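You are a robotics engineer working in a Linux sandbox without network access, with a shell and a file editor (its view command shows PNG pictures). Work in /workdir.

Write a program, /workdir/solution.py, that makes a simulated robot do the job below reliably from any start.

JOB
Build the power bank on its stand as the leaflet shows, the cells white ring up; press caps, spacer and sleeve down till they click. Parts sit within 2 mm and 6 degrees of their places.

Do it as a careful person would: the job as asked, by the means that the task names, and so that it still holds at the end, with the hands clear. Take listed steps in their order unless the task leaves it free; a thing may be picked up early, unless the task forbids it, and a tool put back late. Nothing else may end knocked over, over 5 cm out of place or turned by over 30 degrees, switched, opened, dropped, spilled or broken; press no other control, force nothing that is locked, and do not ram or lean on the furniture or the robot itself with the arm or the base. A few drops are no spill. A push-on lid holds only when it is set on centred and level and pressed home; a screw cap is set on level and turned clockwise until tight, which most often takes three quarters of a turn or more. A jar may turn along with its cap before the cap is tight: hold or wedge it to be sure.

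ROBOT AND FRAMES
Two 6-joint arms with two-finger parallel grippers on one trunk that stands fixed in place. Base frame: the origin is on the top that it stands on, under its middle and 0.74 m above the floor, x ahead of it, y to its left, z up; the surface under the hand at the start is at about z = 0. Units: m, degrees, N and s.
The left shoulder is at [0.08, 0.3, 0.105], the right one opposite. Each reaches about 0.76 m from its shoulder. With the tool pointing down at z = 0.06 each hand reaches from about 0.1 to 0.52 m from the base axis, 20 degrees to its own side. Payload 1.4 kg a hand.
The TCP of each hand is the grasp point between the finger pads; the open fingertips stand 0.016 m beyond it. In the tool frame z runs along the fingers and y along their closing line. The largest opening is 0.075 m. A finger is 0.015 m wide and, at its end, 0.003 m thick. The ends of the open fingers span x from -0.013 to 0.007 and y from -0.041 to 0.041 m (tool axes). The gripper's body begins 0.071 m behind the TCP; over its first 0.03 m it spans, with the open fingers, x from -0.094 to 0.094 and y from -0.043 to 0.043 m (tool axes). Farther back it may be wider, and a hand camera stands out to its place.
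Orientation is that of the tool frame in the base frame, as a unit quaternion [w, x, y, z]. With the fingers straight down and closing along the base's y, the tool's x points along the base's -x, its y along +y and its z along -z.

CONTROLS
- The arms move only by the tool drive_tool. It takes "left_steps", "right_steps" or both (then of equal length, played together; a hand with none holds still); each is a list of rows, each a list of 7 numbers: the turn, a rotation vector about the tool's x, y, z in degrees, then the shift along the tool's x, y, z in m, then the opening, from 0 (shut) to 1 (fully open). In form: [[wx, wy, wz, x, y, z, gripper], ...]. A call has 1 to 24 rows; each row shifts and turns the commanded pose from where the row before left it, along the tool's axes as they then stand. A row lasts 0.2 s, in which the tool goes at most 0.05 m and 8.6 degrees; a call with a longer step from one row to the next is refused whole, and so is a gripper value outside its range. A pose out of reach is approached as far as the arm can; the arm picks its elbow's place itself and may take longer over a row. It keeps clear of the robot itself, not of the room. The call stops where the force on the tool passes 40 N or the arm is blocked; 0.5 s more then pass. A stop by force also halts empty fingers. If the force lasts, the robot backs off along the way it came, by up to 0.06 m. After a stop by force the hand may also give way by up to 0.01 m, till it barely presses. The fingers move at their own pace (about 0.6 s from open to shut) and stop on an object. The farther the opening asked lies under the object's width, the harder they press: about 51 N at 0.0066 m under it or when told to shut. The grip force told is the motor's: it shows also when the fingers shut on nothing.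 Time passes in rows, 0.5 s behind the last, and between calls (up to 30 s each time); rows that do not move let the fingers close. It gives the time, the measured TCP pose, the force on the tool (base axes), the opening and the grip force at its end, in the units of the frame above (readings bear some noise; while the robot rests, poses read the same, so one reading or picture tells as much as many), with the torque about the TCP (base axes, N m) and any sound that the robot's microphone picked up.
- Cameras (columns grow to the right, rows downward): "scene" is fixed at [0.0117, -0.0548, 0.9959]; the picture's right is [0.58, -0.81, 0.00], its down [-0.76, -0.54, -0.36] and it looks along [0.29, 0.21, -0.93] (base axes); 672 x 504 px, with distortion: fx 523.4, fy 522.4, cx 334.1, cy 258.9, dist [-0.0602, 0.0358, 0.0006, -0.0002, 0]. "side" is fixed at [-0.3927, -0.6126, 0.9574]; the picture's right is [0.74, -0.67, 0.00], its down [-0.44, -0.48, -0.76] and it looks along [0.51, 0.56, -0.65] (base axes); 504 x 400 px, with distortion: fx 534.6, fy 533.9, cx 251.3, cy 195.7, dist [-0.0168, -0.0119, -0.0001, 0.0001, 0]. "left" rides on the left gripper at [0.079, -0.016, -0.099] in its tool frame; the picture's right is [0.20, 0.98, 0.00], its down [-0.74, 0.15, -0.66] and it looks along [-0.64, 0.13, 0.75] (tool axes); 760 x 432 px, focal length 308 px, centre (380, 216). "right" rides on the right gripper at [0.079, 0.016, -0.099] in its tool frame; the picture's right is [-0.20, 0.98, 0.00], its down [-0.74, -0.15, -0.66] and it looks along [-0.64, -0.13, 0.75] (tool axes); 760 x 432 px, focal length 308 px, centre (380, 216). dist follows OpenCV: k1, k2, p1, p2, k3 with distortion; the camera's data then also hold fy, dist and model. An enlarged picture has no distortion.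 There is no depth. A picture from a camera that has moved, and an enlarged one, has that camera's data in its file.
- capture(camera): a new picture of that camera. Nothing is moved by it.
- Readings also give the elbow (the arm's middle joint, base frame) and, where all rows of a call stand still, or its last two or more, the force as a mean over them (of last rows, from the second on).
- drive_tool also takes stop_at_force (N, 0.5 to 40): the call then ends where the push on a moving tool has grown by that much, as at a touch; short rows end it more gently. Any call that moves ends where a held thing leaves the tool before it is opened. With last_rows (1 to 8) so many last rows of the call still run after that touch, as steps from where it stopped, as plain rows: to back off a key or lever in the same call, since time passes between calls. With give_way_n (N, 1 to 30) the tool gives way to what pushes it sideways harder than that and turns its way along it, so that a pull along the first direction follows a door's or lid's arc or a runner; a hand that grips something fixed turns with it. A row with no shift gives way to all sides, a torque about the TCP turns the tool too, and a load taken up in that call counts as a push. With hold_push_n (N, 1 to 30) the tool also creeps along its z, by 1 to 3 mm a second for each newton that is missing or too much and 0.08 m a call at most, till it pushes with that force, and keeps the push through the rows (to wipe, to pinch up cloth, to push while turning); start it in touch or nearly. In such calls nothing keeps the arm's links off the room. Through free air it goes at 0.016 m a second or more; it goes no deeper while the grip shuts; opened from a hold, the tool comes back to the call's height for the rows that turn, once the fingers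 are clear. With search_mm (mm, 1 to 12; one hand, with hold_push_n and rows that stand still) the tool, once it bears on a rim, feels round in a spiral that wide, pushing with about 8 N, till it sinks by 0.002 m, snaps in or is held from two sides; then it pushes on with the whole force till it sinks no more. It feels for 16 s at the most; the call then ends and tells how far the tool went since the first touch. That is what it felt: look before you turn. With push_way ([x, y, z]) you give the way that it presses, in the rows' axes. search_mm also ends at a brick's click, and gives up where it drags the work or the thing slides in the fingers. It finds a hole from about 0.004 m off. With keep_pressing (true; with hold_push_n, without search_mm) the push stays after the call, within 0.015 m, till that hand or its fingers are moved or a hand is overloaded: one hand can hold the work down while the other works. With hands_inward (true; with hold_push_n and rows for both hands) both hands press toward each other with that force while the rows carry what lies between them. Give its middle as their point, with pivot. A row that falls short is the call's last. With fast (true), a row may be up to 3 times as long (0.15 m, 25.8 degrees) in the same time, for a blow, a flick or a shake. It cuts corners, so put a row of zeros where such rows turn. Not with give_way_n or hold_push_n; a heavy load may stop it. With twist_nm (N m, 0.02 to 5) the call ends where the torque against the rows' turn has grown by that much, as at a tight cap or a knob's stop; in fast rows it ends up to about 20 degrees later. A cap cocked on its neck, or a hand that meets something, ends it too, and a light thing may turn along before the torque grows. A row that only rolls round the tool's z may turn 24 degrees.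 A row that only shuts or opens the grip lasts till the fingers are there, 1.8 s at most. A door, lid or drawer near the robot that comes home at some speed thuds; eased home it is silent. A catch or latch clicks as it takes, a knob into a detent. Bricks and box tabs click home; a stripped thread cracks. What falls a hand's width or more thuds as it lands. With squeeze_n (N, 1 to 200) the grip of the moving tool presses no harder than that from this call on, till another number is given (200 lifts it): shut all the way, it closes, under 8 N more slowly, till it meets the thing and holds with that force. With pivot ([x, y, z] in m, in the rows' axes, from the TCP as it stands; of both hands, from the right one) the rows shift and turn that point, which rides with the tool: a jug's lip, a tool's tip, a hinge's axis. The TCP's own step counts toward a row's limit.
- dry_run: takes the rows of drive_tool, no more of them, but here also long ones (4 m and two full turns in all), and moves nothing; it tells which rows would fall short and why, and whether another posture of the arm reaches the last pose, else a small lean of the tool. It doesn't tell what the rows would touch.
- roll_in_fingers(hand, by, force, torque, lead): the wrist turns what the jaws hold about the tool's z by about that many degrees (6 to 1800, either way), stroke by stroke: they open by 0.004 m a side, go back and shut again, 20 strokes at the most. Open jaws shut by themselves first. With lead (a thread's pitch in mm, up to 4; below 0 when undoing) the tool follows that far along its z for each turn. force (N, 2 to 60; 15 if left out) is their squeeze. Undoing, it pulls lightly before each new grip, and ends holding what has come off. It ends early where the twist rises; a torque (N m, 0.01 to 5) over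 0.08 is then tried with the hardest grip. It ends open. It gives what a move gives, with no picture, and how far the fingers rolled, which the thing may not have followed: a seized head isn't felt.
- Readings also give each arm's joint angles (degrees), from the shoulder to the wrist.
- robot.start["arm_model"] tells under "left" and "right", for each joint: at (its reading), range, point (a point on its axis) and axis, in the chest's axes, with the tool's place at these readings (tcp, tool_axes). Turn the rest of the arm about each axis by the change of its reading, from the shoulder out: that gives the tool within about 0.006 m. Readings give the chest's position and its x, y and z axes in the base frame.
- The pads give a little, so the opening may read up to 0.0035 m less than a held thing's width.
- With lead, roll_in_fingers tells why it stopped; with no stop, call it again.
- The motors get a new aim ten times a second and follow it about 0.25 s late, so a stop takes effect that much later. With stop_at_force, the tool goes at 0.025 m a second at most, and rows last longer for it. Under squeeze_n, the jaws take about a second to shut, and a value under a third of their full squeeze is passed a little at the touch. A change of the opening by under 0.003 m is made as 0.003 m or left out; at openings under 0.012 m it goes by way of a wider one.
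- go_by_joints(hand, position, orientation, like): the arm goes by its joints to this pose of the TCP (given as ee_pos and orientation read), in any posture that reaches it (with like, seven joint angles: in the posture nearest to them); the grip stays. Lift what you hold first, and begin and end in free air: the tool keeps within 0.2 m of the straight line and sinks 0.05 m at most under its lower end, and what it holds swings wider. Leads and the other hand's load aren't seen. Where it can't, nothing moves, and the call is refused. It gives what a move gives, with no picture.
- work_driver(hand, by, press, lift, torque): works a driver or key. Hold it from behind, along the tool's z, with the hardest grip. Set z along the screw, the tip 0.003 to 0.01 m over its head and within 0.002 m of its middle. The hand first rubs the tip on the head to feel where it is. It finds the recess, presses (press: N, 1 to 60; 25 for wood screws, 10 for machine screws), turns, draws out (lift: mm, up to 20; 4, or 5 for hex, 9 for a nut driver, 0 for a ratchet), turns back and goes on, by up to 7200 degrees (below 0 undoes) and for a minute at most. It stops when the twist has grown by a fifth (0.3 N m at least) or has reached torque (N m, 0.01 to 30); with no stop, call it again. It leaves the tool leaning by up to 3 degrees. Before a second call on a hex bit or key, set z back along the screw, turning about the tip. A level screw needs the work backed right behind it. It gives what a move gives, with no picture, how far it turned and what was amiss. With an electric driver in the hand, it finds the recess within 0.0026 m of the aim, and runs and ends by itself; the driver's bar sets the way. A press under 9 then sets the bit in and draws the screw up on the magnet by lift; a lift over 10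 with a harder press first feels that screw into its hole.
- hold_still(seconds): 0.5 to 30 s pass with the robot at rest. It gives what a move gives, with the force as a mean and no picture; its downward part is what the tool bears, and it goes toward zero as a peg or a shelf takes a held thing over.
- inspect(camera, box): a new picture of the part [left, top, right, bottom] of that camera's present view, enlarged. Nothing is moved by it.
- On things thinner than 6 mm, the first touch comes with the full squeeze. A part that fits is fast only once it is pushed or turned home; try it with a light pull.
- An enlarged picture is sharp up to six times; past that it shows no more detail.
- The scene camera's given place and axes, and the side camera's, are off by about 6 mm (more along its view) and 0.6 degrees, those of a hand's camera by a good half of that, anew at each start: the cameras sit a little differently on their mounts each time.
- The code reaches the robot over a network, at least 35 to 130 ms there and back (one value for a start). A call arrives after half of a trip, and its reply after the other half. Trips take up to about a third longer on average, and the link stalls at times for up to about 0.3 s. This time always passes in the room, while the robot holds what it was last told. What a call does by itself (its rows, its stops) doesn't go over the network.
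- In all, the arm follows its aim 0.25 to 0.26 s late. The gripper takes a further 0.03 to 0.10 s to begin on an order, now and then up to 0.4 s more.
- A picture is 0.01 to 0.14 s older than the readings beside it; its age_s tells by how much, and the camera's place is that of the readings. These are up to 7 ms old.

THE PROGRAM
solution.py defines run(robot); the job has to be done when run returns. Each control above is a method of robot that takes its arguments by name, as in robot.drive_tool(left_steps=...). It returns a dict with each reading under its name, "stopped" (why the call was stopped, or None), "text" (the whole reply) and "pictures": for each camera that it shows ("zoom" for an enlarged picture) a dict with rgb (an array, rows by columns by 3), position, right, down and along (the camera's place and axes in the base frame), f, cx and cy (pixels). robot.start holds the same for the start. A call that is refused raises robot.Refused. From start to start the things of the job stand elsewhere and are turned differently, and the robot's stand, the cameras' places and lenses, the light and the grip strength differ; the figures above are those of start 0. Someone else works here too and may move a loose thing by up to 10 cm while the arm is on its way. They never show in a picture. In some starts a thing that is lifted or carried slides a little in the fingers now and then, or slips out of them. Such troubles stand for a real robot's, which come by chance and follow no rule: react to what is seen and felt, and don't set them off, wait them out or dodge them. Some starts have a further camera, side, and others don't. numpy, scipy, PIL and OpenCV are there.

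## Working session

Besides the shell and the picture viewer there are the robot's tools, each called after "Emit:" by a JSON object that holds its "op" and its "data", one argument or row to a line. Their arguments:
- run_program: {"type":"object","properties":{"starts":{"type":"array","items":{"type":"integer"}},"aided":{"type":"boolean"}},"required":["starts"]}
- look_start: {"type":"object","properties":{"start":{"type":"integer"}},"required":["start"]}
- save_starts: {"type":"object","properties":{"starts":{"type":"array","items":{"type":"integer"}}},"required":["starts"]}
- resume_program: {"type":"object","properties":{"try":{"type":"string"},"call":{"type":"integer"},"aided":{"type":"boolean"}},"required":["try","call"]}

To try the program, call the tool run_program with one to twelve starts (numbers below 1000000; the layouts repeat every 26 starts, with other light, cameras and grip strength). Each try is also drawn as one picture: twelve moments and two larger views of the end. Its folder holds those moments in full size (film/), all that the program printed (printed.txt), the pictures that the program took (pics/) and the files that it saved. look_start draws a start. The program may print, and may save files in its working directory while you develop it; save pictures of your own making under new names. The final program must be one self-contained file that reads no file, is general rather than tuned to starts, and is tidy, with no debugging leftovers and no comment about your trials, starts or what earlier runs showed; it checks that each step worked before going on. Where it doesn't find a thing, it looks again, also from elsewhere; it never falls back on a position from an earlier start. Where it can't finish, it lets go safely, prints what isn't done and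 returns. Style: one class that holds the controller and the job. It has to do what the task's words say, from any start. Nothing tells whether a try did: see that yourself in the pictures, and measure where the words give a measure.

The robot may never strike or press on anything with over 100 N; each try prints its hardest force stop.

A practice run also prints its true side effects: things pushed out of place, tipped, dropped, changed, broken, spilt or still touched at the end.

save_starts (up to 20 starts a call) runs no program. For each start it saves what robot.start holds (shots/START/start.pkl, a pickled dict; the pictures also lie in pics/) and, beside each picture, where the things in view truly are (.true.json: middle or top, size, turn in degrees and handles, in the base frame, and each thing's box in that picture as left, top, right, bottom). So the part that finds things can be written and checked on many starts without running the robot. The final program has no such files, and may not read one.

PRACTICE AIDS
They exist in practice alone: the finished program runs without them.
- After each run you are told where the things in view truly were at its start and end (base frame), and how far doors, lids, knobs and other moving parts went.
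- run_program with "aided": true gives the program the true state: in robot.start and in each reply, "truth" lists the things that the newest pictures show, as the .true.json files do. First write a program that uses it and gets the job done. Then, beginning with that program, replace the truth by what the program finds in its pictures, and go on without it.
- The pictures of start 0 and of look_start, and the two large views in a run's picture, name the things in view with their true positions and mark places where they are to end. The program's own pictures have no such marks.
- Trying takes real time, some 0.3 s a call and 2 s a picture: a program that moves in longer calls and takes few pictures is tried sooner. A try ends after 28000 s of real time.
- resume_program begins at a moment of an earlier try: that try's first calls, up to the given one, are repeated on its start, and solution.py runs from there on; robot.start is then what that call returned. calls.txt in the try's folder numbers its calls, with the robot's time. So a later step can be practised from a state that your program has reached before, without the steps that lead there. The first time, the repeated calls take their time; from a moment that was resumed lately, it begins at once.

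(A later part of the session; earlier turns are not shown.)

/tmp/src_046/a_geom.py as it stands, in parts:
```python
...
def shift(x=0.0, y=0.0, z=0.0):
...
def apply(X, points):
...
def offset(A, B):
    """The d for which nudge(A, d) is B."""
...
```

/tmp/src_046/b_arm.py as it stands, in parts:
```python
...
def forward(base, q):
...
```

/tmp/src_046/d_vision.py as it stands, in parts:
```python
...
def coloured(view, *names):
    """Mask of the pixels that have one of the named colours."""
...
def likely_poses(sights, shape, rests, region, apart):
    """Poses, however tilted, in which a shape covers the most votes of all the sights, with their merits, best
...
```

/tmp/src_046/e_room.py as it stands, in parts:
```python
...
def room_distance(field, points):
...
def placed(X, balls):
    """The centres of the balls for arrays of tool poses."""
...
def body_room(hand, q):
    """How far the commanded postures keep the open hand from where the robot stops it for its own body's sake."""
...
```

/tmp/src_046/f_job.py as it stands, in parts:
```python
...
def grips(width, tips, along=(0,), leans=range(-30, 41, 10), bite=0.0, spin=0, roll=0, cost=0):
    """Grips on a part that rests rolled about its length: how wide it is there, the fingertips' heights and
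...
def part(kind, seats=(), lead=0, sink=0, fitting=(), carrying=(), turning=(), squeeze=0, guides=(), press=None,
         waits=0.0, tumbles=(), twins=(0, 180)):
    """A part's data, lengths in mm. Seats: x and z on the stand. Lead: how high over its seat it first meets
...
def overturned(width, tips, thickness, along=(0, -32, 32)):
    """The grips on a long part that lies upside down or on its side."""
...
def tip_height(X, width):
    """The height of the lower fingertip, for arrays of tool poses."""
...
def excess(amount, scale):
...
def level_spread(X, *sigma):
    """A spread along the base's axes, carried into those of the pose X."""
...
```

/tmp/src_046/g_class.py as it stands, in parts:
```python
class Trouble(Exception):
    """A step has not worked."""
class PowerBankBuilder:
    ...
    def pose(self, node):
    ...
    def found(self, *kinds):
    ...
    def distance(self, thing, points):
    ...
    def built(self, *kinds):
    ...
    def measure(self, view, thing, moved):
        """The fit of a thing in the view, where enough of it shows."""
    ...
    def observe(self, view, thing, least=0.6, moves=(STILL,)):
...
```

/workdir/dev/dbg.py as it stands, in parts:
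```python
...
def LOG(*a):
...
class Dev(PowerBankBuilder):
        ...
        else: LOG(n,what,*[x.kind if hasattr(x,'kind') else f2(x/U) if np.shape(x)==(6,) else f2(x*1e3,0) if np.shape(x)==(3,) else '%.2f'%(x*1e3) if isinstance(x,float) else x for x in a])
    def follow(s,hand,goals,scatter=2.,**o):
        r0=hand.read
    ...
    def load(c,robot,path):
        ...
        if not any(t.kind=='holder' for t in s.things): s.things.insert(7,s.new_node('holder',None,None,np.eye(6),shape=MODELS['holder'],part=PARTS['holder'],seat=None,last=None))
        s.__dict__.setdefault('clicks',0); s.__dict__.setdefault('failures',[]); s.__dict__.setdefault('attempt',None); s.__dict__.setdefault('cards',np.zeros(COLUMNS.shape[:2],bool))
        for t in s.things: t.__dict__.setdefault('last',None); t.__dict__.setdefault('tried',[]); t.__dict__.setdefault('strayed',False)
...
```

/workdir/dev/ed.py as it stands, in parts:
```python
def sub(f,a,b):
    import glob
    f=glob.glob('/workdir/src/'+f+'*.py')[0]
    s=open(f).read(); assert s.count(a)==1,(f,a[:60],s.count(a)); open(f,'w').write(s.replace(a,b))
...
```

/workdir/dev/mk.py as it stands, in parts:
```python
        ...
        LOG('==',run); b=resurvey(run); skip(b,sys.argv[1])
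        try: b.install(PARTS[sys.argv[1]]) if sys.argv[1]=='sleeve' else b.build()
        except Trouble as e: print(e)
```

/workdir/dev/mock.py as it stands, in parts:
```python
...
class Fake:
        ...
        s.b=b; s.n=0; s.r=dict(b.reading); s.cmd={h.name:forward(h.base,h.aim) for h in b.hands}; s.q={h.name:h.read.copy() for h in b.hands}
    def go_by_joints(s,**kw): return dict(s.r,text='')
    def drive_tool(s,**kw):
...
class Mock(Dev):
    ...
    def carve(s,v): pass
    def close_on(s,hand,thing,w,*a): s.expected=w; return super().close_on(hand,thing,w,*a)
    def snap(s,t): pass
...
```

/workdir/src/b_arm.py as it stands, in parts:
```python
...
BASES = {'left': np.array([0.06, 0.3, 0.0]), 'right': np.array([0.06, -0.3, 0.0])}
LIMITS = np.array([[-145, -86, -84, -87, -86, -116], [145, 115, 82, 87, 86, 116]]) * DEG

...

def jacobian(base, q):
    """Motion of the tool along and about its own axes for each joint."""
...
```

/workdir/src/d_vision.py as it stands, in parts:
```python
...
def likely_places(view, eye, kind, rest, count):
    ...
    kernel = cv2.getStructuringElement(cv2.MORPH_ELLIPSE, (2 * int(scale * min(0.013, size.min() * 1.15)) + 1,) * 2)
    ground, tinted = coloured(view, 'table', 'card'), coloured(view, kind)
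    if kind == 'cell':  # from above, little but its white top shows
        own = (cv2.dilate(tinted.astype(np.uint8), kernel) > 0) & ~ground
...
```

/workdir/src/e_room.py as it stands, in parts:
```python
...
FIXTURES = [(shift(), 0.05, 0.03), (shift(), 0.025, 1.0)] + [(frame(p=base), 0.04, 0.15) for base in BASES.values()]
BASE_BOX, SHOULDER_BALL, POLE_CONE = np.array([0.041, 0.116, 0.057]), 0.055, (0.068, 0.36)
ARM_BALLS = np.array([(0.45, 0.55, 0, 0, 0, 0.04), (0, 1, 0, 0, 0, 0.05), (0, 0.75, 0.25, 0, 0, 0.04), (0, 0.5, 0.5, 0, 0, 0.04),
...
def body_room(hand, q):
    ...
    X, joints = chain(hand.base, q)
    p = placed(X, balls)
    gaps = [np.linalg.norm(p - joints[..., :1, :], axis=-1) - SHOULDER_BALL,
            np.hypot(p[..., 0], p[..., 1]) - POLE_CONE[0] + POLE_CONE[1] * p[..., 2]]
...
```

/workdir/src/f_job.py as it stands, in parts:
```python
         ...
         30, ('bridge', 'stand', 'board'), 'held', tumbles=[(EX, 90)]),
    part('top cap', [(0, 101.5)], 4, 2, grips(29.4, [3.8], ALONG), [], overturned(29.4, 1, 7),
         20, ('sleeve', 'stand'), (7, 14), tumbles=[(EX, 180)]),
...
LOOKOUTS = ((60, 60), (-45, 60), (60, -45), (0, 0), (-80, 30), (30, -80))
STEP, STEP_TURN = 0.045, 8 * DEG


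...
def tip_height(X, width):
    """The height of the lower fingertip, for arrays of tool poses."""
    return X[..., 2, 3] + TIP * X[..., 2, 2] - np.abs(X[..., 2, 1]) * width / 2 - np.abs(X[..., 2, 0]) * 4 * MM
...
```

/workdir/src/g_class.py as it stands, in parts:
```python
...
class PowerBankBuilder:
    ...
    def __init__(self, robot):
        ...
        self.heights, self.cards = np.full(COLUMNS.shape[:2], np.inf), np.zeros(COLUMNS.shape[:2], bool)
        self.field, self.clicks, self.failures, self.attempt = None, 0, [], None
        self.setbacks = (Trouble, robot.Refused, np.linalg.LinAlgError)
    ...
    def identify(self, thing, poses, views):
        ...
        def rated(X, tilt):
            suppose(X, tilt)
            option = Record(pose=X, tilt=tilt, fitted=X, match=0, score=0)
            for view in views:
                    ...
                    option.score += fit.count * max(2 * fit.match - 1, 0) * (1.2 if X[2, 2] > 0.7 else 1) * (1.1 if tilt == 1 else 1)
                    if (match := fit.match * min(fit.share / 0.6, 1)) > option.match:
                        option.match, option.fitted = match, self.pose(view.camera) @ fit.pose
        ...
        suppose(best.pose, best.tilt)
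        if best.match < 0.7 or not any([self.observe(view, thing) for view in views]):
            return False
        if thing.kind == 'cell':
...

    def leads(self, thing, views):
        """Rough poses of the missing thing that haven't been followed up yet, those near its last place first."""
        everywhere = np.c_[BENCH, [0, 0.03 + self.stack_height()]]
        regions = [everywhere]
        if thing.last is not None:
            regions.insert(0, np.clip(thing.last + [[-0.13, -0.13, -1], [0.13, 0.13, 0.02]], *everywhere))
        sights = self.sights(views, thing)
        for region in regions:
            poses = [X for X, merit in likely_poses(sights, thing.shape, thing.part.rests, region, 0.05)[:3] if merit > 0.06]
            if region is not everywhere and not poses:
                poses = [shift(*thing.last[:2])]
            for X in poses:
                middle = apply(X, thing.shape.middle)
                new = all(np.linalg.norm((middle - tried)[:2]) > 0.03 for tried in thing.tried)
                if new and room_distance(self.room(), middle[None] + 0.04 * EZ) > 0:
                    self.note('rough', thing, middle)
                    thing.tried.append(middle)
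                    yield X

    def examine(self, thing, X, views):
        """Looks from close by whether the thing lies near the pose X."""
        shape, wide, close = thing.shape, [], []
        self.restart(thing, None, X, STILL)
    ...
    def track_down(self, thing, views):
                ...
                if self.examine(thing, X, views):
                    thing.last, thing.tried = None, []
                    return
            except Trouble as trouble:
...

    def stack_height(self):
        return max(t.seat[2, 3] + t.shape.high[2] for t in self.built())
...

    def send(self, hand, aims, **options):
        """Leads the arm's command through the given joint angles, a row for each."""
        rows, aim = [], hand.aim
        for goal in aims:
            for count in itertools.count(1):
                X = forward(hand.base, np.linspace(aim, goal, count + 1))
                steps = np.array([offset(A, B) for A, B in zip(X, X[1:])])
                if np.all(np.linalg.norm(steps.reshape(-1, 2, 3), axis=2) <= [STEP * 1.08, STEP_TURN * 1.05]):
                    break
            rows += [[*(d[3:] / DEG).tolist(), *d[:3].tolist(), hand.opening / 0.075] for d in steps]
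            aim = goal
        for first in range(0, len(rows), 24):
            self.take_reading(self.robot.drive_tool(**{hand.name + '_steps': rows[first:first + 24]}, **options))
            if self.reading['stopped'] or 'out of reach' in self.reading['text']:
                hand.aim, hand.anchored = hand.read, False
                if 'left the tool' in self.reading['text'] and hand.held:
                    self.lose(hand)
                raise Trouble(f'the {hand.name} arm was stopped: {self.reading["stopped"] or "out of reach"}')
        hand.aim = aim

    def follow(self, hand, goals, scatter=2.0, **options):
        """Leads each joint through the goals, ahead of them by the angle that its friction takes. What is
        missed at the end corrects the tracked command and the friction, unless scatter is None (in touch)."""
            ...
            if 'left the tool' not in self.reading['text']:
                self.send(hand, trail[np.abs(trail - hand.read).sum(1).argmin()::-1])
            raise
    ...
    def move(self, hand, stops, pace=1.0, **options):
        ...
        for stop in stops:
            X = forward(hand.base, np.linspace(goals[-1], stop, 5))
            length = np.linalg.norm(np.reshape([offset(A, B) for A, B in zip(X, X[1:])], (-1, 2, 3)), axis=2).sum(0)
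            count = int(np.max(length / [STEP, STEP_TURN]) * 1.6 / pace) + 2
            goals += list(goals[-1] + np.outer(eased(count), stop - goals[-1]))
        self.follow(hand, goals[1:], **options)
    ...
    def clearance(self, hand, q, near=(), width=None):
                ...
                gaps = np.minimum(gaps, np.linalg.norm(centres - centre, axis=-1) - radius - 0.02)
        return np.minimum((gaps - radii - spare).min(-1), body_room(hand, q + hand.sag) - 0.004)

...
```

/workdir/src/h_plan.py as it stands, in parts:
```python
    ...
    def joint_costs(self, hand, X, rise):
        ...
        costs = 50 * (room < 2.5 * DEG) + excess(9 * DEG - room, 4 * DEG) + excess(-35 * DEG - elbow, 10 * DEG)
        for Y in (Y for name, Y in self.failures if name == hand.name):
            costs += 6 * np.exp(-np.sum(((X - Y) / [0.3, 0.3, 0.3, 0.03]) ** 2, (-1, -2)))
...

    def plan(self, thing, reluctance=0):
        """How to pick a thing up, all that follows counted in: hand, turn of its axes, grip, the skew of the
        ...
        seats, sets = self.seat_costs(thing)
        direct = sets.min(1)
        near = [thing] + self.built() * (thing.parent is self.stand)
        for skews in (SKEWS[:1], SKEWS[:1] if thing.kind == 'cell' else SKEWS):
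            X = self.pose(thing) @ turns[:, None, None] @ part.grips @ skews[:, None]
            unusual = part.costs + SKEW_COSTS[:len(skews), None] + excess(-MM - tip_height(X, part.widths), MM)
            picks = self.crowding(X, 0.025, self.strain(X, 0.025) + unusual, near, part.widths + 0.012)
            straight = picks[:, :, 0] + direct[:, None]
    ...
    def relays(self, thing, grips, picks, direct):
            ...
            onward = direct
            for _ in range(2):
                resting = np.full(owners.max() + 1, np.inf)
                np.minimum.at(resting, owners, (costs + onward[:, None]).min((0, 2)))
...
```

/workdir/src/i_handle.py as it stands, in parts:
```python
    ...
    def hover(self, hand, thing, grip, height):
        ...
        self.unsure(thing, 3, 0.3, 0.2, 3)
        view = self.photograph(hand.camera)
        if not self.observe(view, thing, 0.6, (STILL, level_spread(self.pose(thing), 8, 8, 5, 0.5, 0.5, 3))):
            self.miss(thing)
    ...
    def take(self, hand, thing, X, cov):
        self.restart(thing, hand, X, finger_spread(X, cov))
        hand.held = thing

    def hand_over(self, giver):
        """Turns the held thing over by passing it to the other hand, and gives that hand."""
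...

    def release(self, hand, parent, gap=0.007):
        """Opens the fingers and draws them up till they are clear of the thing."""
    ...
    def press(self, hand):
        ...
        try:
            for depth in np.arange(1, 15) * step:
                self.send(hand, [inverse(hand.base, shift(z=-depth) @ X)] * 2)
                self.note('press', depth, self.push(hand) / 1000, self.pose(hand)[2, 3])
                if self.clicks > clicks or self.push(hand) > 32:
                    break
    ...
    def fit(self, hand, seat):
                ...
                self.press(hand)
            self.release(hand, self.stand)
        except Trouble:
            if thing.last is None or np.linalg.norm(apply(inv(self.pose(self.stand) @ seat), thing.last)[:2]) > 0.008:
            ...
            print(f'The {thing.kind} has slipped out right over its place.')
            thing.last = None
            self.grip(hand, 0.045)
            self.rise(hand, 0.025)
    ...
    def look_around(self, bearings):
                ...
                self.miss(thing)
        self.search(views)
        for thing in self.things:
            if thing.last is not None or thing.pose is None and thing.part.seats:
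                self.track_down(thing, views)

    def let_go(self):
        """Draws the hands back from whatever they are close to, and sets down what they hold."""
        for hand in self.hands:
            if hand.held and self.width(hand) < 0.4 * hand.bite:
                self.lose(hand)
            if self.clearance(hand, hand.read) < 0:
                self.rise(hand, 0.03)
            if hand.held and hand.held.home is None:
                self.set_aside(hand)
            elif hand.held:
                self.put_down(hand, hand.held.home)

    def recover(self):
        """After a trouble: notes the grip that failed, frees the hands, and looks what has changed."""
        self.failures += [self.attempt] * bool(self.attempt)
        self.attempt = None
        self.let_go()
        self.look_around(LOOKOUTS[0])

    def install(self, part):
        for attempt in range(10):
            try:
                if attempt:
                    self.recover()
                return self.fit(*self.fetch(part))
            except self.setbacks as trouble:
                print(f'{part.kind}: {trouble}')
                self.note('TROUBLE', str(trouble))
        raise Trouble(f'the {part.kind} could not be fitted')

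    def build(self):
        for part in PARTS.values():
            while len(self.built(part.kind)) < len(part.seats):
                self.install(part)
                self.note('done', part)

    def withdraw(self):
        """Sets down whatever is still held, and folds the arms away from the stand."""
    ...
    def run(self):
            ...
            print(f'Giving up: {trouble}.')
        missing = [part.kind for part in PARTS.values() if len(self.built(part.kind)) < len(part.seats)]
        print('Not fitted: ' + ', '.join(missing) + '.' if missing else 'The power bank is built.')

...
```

```bash
cd /workdir; n=$(grep -m1 "PLAN top cap" runs/046_start22/log.txt | cut -d' ' -f1); X="   mv|allow a|adopt|fingers|observe (cell|stand|sleeve|board|dust|bridge)|SNAP" W=150 dev/lg.sh 046_start22 $n $((n+135)) | head -70; grep -B8 -A6 -E "TEXT.*(force|hardest)" runs/046_start20/log.txt | head -40 | cut -c1-220
```

```text
464 fitted sleeve True 1
   TRUE sleeve [0.0 -0.0 62.0] [0.019, 0.105] yaw 0.0 tilt 0
464 PLAN top cap [46 152 -0] tilt 0 left w29 skew [0 -18] tip [32 0 4] lean -9 roll 3 cost 20.2 aside
464 route left -28.7 [20 -25 30 -130 -17 47 -130 -17 47]
464 TROUBLE the left arm has no clear way
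464 route left 0.0 [20 -25 30 60 -8 13 60 -8 13]
477 PLAN top cap [46 152 -0] tilt 0 left w29 skew [0 -18] tip [32 0 4] lean 0 roll 0 cost 23.6 aside
477 route left -25.4 [61 -9 13 -121 -23 47 -121 -23 47]
477 TROUBLE the left arm has no clear way
489 PLAN top cap [46 152 -0] tilt 0 right w29 skew [0 18] tip [32 0 5] lean -19 roll -6 cost 23.7 aside
489 route right 0.0 [-60 -7 12 75 40 -21 75 40 -21]
492 observe top cap right f307 OK m1.00 s1.00 [7.3 -6.9 9.4 1.1 0.4 1.0]
494 observe top cap right f481 OK m0.96 s0.90 [2.6 0.9 1.8 0.2 0.6 -0.5]
495 lowered [-0.56 -1.32 -0.34 0.74 0.23 0.13]
497 width top cap 0.00
499 TROUBLE the top cap was not gripped well
499 route right 0.0 [74 38 -13 -60 -8 13 -60 -8 13]
513 PLAN top cap [48 144 0] tilt 1 right w29 skew [-15 0] tip [0 0 4] lean -10 roll 14 cost 17.0 aside
513 route right 0.0 [-60 -9 13 82 19 6 82 19 6]
516 observe top cap right f307 OK m0.98 s1.00 [-4.3 -2.9 -0.7 -0.2 0.2 -12.0]
518 observe top cap right f502 OK m1.00 s1.00 [0.3 -0.1 -0.8 -0.1 -0.3 -0.1]
519 lowered [-2.23 0.00 -0.33 0.34 -0.03 0.61]
521 width top cap 9.30
523 TROUBLE the top cap was not gripped well
524 route right 0.0 [85 15 12 -60 -8 13 -60 -8 13]
538 PLAN top cap [45 143 0] tilt 0 right w29 skew [0 0] tip [32 0 4] lean -0 roll -0 cost 13.6 aside
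538 route right 0.0 [-60 -9 14 82 34 -19 82 34 -19]
541 observe top cap right f307 OK m1.00 s0.73 [-2.1 7.7 1.1 0.6 0.2 -6.6]
543 observe top cap right f519 OK m0.94 s0.75 [0.1 0.5 -0.2 0.0 -0.2 -0.1]
544 lowered [-0.49 -1.15 0.26 0.32 0.18 0.56]
545 width top cap 28.90
547 observe top cap right f307 OK m0.91 s0.69 [0.0 -0.3 -1.0 0.1 0.1 0.3]
547 route right 0.0 [82 34 -11 72 25 2 72 25 2]
549 observe top cap right f475 OK m0.86 s0.69 [-0.0 0.0 -0.2 -0.1 0.1 0.0]
549 observe top cap right f475 OK m0.86 s0.69 [-0.0 0.0 -0.2 -0.1 0.2 0.0]
554 observe top cap right f307 OK m0.99 s0.72 [-0.2 0.7 -0.5 -0.1 0.2 0.4]
554 PLAN top cap [110 100 -0] tilt 0 left w29 skew [0 0] tip [0 0 4] lean 10 roll -0 cost 3.9 seat 0/1
554 route right 0.0 [72 26 2 -60 -8 13 -60 -8 13]
556 route left 0.0 [61 -8 12 -73 -16 34 -73 -15 40]
558 observe top cap left f307 OK m0.99 s0.94 [-0.7 1.7 2.4 -0.2 0.2 -1.5]
560 observe top cap left f532 OK m0.99 s1.00 [0.3 0.3 0.8 -0.1 0.7 0.3]
561 lowered [-2.50 -0.92 2.09 0.27 -0.14 -0.08]
562 lowered [-4.65 -0.42 0.81 0.60 -0.59 -0.25]
564 lowered [-1.62 -0.73 -0.00 -0.01 -0.05 0.53]
565 width top cap 28.90
566 route left 0.0 [-72 -13 43 16 -11 15 16 -11 15]
569 observe top cap left f531 OK m0.92 s0.87 [0.1 0.0 0.5 0.3 0.0 0.5]
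572 observe top cap left f446 OK m0.98 s0.87 [-0.0 -0.0 0.0 -0.0 0.0 0.0]
572 align top cap [-1.49 1.80 0.00 -0.22 0.03 0.18] 2.46
574 observe top cap left f446 OK m0.97 s0.87 [-0.0 0.0 -0.0 -0.0 0.0 0.0]
574 align top cap [-0.86 -0.15 -0.00 -0.74 -0.10 -0.14] 0.90
576 observe top cap left f446 OK m0.98 s0.87 [-0.0 0.0 -0.0 -0.0 -0.0 0.0]
576 align top cap [-0.99 -0.32 -0.00 -0.75 -0.11 -0.03] 1.05
578 observe top cap left f446 OK m0.98 s0.87 [0.0 0.0 0.0 -0.0 -0.0 0.0]
578 align top cap [0.46 0.22 -0.00 -0.72 -0.12 0.20] 0.60
579 misfit top cap [-0.0 -0.3 3.7 -0.4 0.1 0.1] F [-0.3]
580 misfit top cap [-0.3 -0.6 2.8 0.6 0.5 0.1] F [5.9]
581 observe top cap left f446 OK m0.96 s0.87 [0.1 0.1 -0.1 -0.0 -0.2 -0.0]
581 misfit top cap [0.3 -0.2 2.8 0.5 0.2 0.1] F [5.9]
584 observe top cap left f508 OK m0.99 s1.00 [0.1 -0.1 1.1 -0.2 -0.1 0.1]
584 misfit top cap [0.1 -0.1 2.0 -0.2 -0.1 0.1] F []
587 observe top cap left f498 OK m0.93 s0.84 [0.8 0.1 -0.2 0.2 -0.3 0.0]
588 lowered [2.82 -0.56 -0.48 -0.01 -0.05 0.45]
590 press 4.00 9.00 127.63
591 press 8.00 13.00 127.61
592 press 12.00 15.80 126.64
593 press 16.00 19.90 125.63
   TEXT heard: snap
594 press 20.00 23.00 124.85
597 fitted top cap True 1
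276 press 14.55 13.20 46.78
277 press 19.39 15.00 46.74
278 press 24.24 18.80 46.66
279 press 29.09 21.30 46.05
280 press 33.94 23.00 45.21
281 press 38.79 25.80 45.00
282 press 43.64 28.60 44.67
283 press 48.48 30.40 44.03
   TEXT heard: snap | stopped in row 2 (left hand): the force on the tool passed its limit at 56 N (the readings are from after the stop); the commanded pose is now the measured one
286    mv l 7 t455 d [-0.1 -2.6 -5.2 7.8 -0.0 -0.1] miss [0.26 0.33 0.50 -0.64 0.12 0.16] F [0.3 -0.4 -1.2]
286 fitted spacer True 1
   TRUE spacer [0.0 0.0 32.0] [0.021, 0.043] yaw 0.0 tilt 0
SNAP spacer1 286
286 PLAN cell [279 -26 0] tilt 0 left w18 skew [0 0] tip [0 0 50] lean -0 roll -0 cost 0.4 seat -42/-1
287 route left 0.0 [-44 25 4 -62 26 -15 -62 26 -15]
```

```bash
cd /workdir/dev; export OMP_NUM_THREADS=1; cat tr.py; python3 - <<'E'
from ed import *
# own body
sub('e',"BASE_BOX, SHOULDER_BALL, POLE_CONE = np.array([0.041, 0.116, 0.057]), 0.055, (0.068, 0.36)","BASE_BOX, UPPER_ARM_RADIUS, POLE_CONE = np.array([0.041, 0.116, 0.057]), 0.053, (0.068, 0.36)")
sub('e','''    p = placed(X, balls)
    gaps = [np.linalg.norm(p - joints[..., :1, :], axis=-1) - SHOULDER_BALL,''','''    p, shoulder, arm = placed(X, balls), joints[..., :1, :], joints[..., 1:2, :] - joints[..., :1, :]
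    along = np.clip(np.sum((p - shoulder) * arm, -1, keepdims=True) / UPPER_ARM ** 2, 0, 1)
    gaps = [np.linalg.norm(p - shoulder - along * arm, axis=-1) - UPPER_ARM_RADIUS,''')
between('g','''    def send(self, hand, aims, **options):''','''    def follow(''','''    def send(self, hand, aims, **options):
        """Leads the arm's command through the given joint angles. Close to the robot's body it asks first."""
        path = [hand.aim]
        for goal in aims:
            count = next(n for n in itertools.count(2) if np.all(strides(hand.base, np.linspace(path[-1], goal, n)) <= 1.05))
            path += list(np.linspace(path[-1], goal, count)[1:])
        for first in range(0, len(path) - 1, 24):
            stretch = np.array(path[first:first + 25])
            rows = {hand.name + '_steps': [[*(d[3:] / DEG).tolist(), *d[:3].tolist(), hand.opening / OPEN]
                                           for d in steps(hand.base, stretch)]}
            if hand.anchored and body_room(hand, stretch).min() < 0.015 and 'fall short' in self.robot.dry_run(**rows)['text']:
                self.caution += 0.004
                raise Trouble(f'the {hand.name} arm would meet the robot')
            self.take_reading(self.robot.drive_tool(**rows, **options))
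            if self.reading['stopped'] or 'out of reach' in self.reading['text']:
                hand.aim, hand.anchored = hand.read, False
                if 'left the tool' in self.reading['text'] and hand.held:
                    self.lose(hand)
                raise Trouble(f'the {hand.name} arm was stopped: {self.reading["stopped"] or "out of reach"}')
            hand.aim = stretch[-1]

''')
sub('g',"self.send(hand, trail[np.abs(trail - hand.read).sum(1).argmin()::-1])","self.send(hand, trail[max(np.abs(trail - hand.read).sum(1).argmin() - 1, 0)::-1])")
sub('g','''            X = forward(hand.base, np.linspace(goals[-1], stop, 5))
            length = np.linalg.norm(np.reshape([offset(A, B) for A, B in zip(X, X[1:])], (-1, 2, 3)), axis=2).sum(0)
            count = int(np.max(length / [STEP, STEP_TURN]) * 1.6 / pace) + 2
''','''            count = int(strides(hand.base, np.linspace(goals[-1], stop, 5)).sum(0).max() * 1.6 / pace) + 2
''')
sub('f',"STEP, STEP_TURN = 0.045, 8 * DEG\n","")
sub('b','''def jacobian(base, q):''','''def steps(base, path):
    """The tool's shifts and turns from each posture to the next."""
    X = forward(base, path)
    return np.array([offset(A, B) for A, B in zip(X, X[1:])])


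def strides(base, path):
    """The lengths of those shifts and turns, as shares of a comfortable row."""
    return np.linalg.norm(steps(base, path).reshape(-1, 2, 3), axis=2) / [0.045, 8 * DEG]


def jacobian(base, q):''')
sub('b',"LIMITS = np.array(","OPEN = 0.075\nLIMITS = np.array(")
sub('g',"body_room(hand, q + hand.sag) - 0.004)","body_room(hand, q + hand.sag) - self.caution)")
sub('g',"self.field, self.clicks, self.failures, self.attempt = None, 0, [], None","self.field, self.clicks, self.failures, self.attempt, self.caution = None, 0, [], None, 0.004")
sub('h',"        for Y in (Y for name","        costs += excess(-np.sign(hand.base[1]) * np.nan_to_num(q[0, ..., 0]) - 92 * DEG, 7 * DEG)\n        for Y in (Y for name")
# engagement of the upper fingertip
sub('h','''            unusual = part.costs + SKEW_COSTS[:len(skews), None] + excess(-MM - tip_height(X, part.widths), MM)
''','''            unusual = (part.costs + SKEW_COSTS[:len(skews), None] + excess(-MM - tip_height(X, part.widths), MM)
                       + excess(tip_height(X, -part.widths) + 3 * MM - top, 0.5 * MM))
''')
sub('h',"        direct = sets.min(1)\n","        direct, top = sets.min(1), apply(self.pose(thing), thing.shape.corners)[:, 2].max()\n")
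sub('f',"grips(29.4, [3.8], ALONG), [], overturned(29.4, 1, 7)","grips(29.4, [3.8], ALONG), grips(29.4, [1.5], ALONG), overturned(29.4, 1, 7)")
sub('f','''"""The height of the lower fingertip, for arrays of tool poses."""''','''"""The height of the lower fingertip (with a negative width, of the upper one), for arrays of tool poses."""''')
# pressing
sub('i',"np.arange(1, 15) * step","np.arange(1, 19) * step")
sub('i',"self.push(hand) > 32","self.push(hand) > 36")
# release
sub('i',"            self.release(hand, self.stand)\n","            self.release(hand, self.stand, 0.015 if thing.kind == 'board' else 0.007)\n")
sub('i',"def release(self, hand, parent, gap=0.007):","def release(self, hand, parent, gap):")
# card
sub('d','''    ground, tinted = coloured(view, 'table', 'card'), coloured(view, kind)
''','''    ground, tinted = coloured(view, 'card', *['table'] * (low[2] < 0.01)), coloured(view, kind)
''')
# identify
sub('g','''        if best.match < 0.7 or not any([self.observe(view, thing) for view in views]):
            return False''','''        if best.match < 0.7 or best.least < 0.55 or not any([self.observe(view, thing) for view in views]):
            return False''')
sub('g',"option = Record(pose=X, tilt=tilt, fitted=X, match=0, score=0)","option = Record(pose=X, tilt=tilt, fitted=X, match=0, least=1, score=0)")
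sub('g',"                    if (match := fit.match * min","                    option.least = min(option.least, fit.match)\n                    if (match := fit.match * min")
E
grep -n "0\.075" ../src/*.py | cut -c1-170
```

```text
import json,glob
def truth(s):
    T=[]
    for f in glob.glob(f'/workdir/shots/{s}/pics/*.true.json'):
        for t in json.load(open(f))['things']:
            if not any(t['name']==u['name'] and t['centre']==u['centre'] for u in T): T.append(t)
    return T
../src/b_arm.py:10:OPEN = 0.075
../src/e_room.py:81:    balls = hand_balls(hand, 0.075)
../src/g_class.py:35:                             sag=np.zeros(6), friction=FRICTION, lag_cov=np.tile(np.diag([0.5 * DEG, 0.15 * DEG]) ** 2, (6, 1, 1)), opening=0.075, he
../src/g_class.py:350:            total = self.crowding(X, 0, self.strain(X, 0) + costs + 15 * screened, [], 0.075)
../src/g_class.py:355:            hand.opening = 0.075
../src/g_class.py:574:        hand.opening = float(np.clip(opening, 0, 0.075))
../src/g_class.py:664:        best = stances[np.minimum(self.clearance(hand, stances, width=0.075), 0.03).argmax()]
../src/h_plan.py:151:            costs[best] += excess(0.03 - self.clearance(hand, q, width=0.075), 0.01) + np.sum(np.nan_to_num(q) ** 2, 1)
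```

```bash
cd /workdir/dev; export OMP_NUM_THREADS=1; python3 - <<'E'
from ed import *
import glob
for f in 'egh':
    p=glob.glob('/workdir/src/'+f+'*.py')[0]; s=open(p).read(); open(p,'w').write(s.replace('0.075','OPEN'))
between('g','''    def leads(self, thing, views):''','''    def examine(''','''    def leads(self, thing, views):
        """Rough poses of the missing thing: first the least tried, and of those the ones near its last place."""
        def best(region):
            return [X for X, merit in likely_poses(sights, thing.shape, thing.part.rests, region, 0.05)[:3] if merit > 0.06]

        def tries(X, places):
            return sum(np.linalg.norm((apply(X, thing.shape.middle) - place)[:2]) < 0.03 for place in places)

        sights, everywhere = self.sights(views, thing), np.c_[BENCH, [0, 0.03 + self.stack_height()]]
        poses, before = best(everywhere), len(thing.tried)
        if thing.last is not None:
            near = np.clip(thing.last + [[-0.13, -0.13, -1], [0.13, 0.13, 0.02]], *everywhere)
            poses = (best(near) or [shift(*thing.last[:2])]) + poses
        for X in sorted(poses, key=lambda X: tries(X, thing.tried)):
            middle = apply(X, thing.shape.middle)
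            fresh = tries(X, thing.tried) < 3 and not tries(X, thing.tried[before:])
            if fresh and room_distance(self.room(), middle[None] + 0.04 * EZ) > 0:
                self.note('rough', thing, middle)
                yield X
                thing.tried.append(middle)

''')
sub('g',"                    thing.last, thing.tried = None, []\n","                    thing.last = None\n")
sub('g','''        for _ in range(2):
            middle = apply(self.pose(thing), thing.shape.middle) + EZ''','''        costs += 3 * min(len(thing.tried), 3) * np.random.default_rng(len(thing.tried)).random(costs.shape)
        for _ in range(2):
            middle = apply(self.pose(thing), thing.shape.middle) + EZ''')
sub('g','''    def stack_height(self):''','''    def in_place(self, thing, overview):
        """Whether a fitted part still sits in its seat, as far as the overview or else a look from close by shows."""
        if self.observe(overview, thing, 0.8):
            return True
        for hand in self.close_views(thing):
            self.observe(self.photograph(hand.camera), self.stand)
            fit = self.measure(self.photograph(hand.camera, [thing]), thing, STILL)
            if fit is None or fit.match > 0.6 or fit.share < 0.3:
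                return True
        return False

    def stack_height(self):''')
between('i','''        view = self.photograph(hand.camera)
        if not self.observe(view, thing, 0.6, (STILL, level_spread(self.pose(thing), 8''','''    def close_on(''','''        self.confirm(self.photograph(hand.camera), thing)

    def confirm(self, view, thing):
        if not self.observe(view, thing, 0.6, (STILL, level_spread(self.pose(thing), 8, 8, 5, 0.5, 0.5, 3))):
            self.miss(thing)
            thing.tried.append(thing.last)
            raise Trouble(f'the {thing.kind} is not where it was')

    def centre(self, hand, thing, above, within):
        """Brings the open fingers to a pose over the thing, evenly on both sides of it."""
        self.move(hand, [self.posture(hand, above())], 0.3)
        if not self.look(hand, [thing])[0] and thing.parent not in self.hands:
            self.confirm(self.photograph(hand.camera, [thing]), thing)
        for _ in range(3):
            if abs(offset(above(), self.pose(hand))[1]) < within:
                break
            self.approach(hand, self.posture(hand, above()))

''')
sub('i',"thing.parent not in self.hands","thing is not self.mate(hand).held")
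sub('i',"        hand.held = thing\n\n    def hand_over","        hand.held, thing.tried = thing, []\n\n    def hand_over")
between('i','''        self.search(views)
        for thing in self.things:
            if thing.last is not None or''','''    def withdraw(self):''','''        self.search(views)
        for thing in self.things:
            if thing.last is not None or thing.pose is None and thing.part.seats:
                self.track_down(thing, views)
        if all(thing.last is None for thing in self.things):
            self.review(views)

    def review(self, views):
        """Looks, from the top down, whether parts that only rest in their seats have been knocked off."""
        for part in reversed(PARTS.values()):
            things = self.built(part.kind)
            if things and (part.press or not part.seats):
                return
            fallen = [thing for thing in things if not self.in_place(thing, views[-1])]
            for thing in fallen:
                self.miss(thing)
            if len(fallen) < len(things):
                return

    def let_go(self):
        """Draws the hands back from whatever they are close to, and sets down what they hold."""
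        for hand in self.hands:
            if hand.held and self.width(hand) < 0.4 * hand.bite:
                self.lose(hand)
            if self.clearance(hand, hand.read) < 0 < body_room(hand, self.posture(hand, shift(z=0.03) @ self.pose(hand))):
                self.rise(hand, 0.03)
            if hand.held and hand.held.home is None:
                self.set_aside(hand)
            elif hand.held:
                self.put_down(hand, hand.held.home)

    def recover(self):
        """After a trouble: notes the grip that failed, frees the hands, and looks what has changed."""
        self.failures += [self.attempt] * bool(self.attempt)
        self.attempt = None
        self.let_go()
        self.look_around(LOOKOUTS[0])

    def wanted(self):
        """The parts that are still to be fitted, in the leaflet's order."""
        return [part for part in PARTS.values() if len(self.built(part.kind)) < len(part.seats)]

    def build(self):
        troubles, calm = [], True
        while self.wanted():
            part = self.wanted()[0]
            try:
                if calm:
                    self.fit(*self.fetch(part))
                    self.caution = 0.004
                    self.note('done', part)
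                else:
                    self.recover()
                    calm = True
            except self.setbacks as trouble:
                print(f'{part.kind}: {trouble}')
                self.note('TROUBLE', str(trouble))
                calm = False
                troubles.append(len(self.built()))
                if troubles.count(troubles[-1]) == 14:
                    raise Trouble(f'the {part.kind} could not be fitted') from trouble

''')
sub('i','''        missing = [part.kind for part in PARTS.values() if len(self.built(part.kind)) < len(part.seats)]
''','''        missing = [part.kind for part in self.wanted()]
''')
# closing fingertips must not meet a neighbour
sub('h','''            picks = self.crowding(X, 0.025, self.strain(X, 0.025) + unusual, near''','''            unusual += self.pinching(thing, X)
            picks = self.crowding(X, 0.025, self.strain(X, 0.025) + unusual, near''')
sub('h','''    def plan(self, thing, reluctance=0):''','''    def pinching(self, thing, X):
        """For each grip, the cost of fingertips that would close on something under the thing."""
        tips = [X[..., :3, 3] + X[..., :3, 2] * TIP + X[..., :3, 1] * side * thing.part.widths[:, None] for side in (-0.5, 0.5)]
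        depth = -np.min([self.distance(other, np.array(tips)) for other in self.found() if other is not thing], (0, 1))
        return np.minimum(excess(depth, 0.5 * MM), 20)

    def plan(self, thing, reluctance=0):''')
s=open('dbg.py').read()
s=s.replace("s.__dict__.setdefault('clicks',0);","s.__dict__.setdefault('clicks',0); s.__dict__.setdefault('caution',.004);")
open('dbg.py','w').write(s)
s=open('mock.py').read()
s=s.replace("    def go_by_joints","    def dry_run(s,**kw): return dict(text='')\n    def go_by_joints")
open('mock.py','w').write(s)
s=open('mk.py').read()
s=s.replace("b.install(PARTS[sys.argv[1]]) if sys.argv[1]=='sleeve' else b.build()","b.fit(*b.fetch(PARTS[sys.argv[1]])) if sys.argv[1]=='sleeve' else b.build()")
open('mk.py','w').write(s)
E
cat > sv.py <<'E'
"""sv.py RUNS: redo the survey's search offline and compare with the truth"""
from mk import *
for run in sys.argv[1:]:
    d='/workdir/runs/'+run; s=int(run.split('start')[1]); b=Dev.load(None,sorted(glob.glob(d+'/state_search*.pkl'),key=os.path.getmtime)[0]); LOG('==',run); b.search(b.views)
    T=[t for t in truth(s%26) if t['name'] in KIND]; out=[]
    for t in b.things:
        if t.pose is None: out.append(t.kind+':MISSING'); continue
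        c=apply(b.pose(t),t.shape.middle); e=[np.linalg.norm(c-u['centre']) for u in T if KIND[u['name']]==t.kind]
        if e and min(e)>.025: out.append('%s:%.0f'%(t.kind,min(e)*1e3))
    print(run,*out,flush=True)
E
R=$(ls -d ../runs/04[0-6]* ../runs/039* ../runs/036* ../runs/035_start1 ../runs/033* | while read d; do ls $d/state_search*.pkl >/dev/null 2>&1 && basename $d; done); echo $R | wc -w; echo $R | tr ' ' '\n' | xargs -P2 -n 20 python3 sv.py 2>&1 | tail -45
```

```text
29
Traceback (most recent call last):
  File "/workdir/dev/sv.py", line 4, in <module>
    d='/workdir/runs/'+run; s=int(run.split('start')[1]); b=Dev.load(None,sorted(glob.glob(d+'/state_search*.pkl'),key=os.path.getmtime)[0]); LOG('==',run); b.search(b.views)
                                                                                                                                                             ~~~~~~~~^^^^^^^^^
  File "/workdir/dev/dbg.py", line 59, in search
    return super().search(views)
           ~~~~~~~~~~~~~~^^^^^^^
  File "ALL", line 1208, in search
    options[thing.kind] = sorted((c for view in views for c in self.candidates(view, thing) if c.score > 0.62),
                          ~~~~~~^^^^^^^^^^^^^^^^^^^^^^^^^^^^^^^^^^^^^^^^^^^^^^^^^^^^^^^^^^^^^^^^^^^^^^^^^^^^^^^
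  File "ALL", line 1208, in <genexpr>
    options[thing.kind] = sorted((c for view in views for c in self.candidates(view, thing) if c.score > 0.62),
                                                               ~~~~~~~~~~~~~~~^^^^^^^^^^^^^
  File "ALL", line 1190, in candidates
    places = likely_places(coarsened(view), eye, thing.kind, rest, SEARCH_ORDER.count(thing.kind) + 3)
  File "ALL", line 545, in likely_places
    ground, tinted = coloured(view, 'card', *['table'] * (low[2] < 0.01)), coloured(view, kind)
                                             ~~~~~~~~~~^~~~~~~~~~~~~~~~~
TypeError: can't multiply sequence by non-int of type 'numpy.bool'
Traceback (most recent call last):
  File "/workdir/dev/sv.py", line 4, in <module>
    d='/workdir/runs/'+run; s=int(run.split('start')[1]); b=Dev.load(None,sorted(glob.glob(d+'/state_search*.pkl'),key=os.path.getmtime)[0]); LOG('==',run); b.search(b.views)
                                                                                                                                                             ~~~~~~~~^^^^^^^^^
  File "/workdir/dev/dbg.py", line 59, in search
    return super().search(views)
           ~~~~~~~~~~~~~~^^^^^^^
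  File "ALL", line 1208, in search
    options[thing.kind] = sorted((c for view in views for c in self.candidates(view, thing) if c.score > 0.62),
                          ~~~~~~^^^^^^^^^^^^^^^^^^^^^^^^^^^^^^^^^^^^^^^^^^^^^^^^^^^^^^^^^^^^^^^^^^^^^^^^^^^^^^^
  File "ALL", line 1208, in <genexpr>
    options[thing.kind] = sorted((c for view in views for c in self.candidates(view, thing) if c.score > 0.62),
                                                               ~~~~~~~~~~~~~~~^^^^^^^^^^^^^
  File "ALL", line 1190, in candidates
    places = likely_places(coarsened(view), eye, thing.kind, rest, SEARCH_ORDER.count(thing.kind) + 3)
  File "ALL", line 545, in likely_places
    ground, tinted = coloured(view, 'card', *['table'] * (low[2] < 0.01)), coloured(view, kind)
                                             ~~~~~~~~~~^~~~~~~~~~~~~~~~~
TypeError: can't multiply sequence by non-int of type 'numpy.bool'
```

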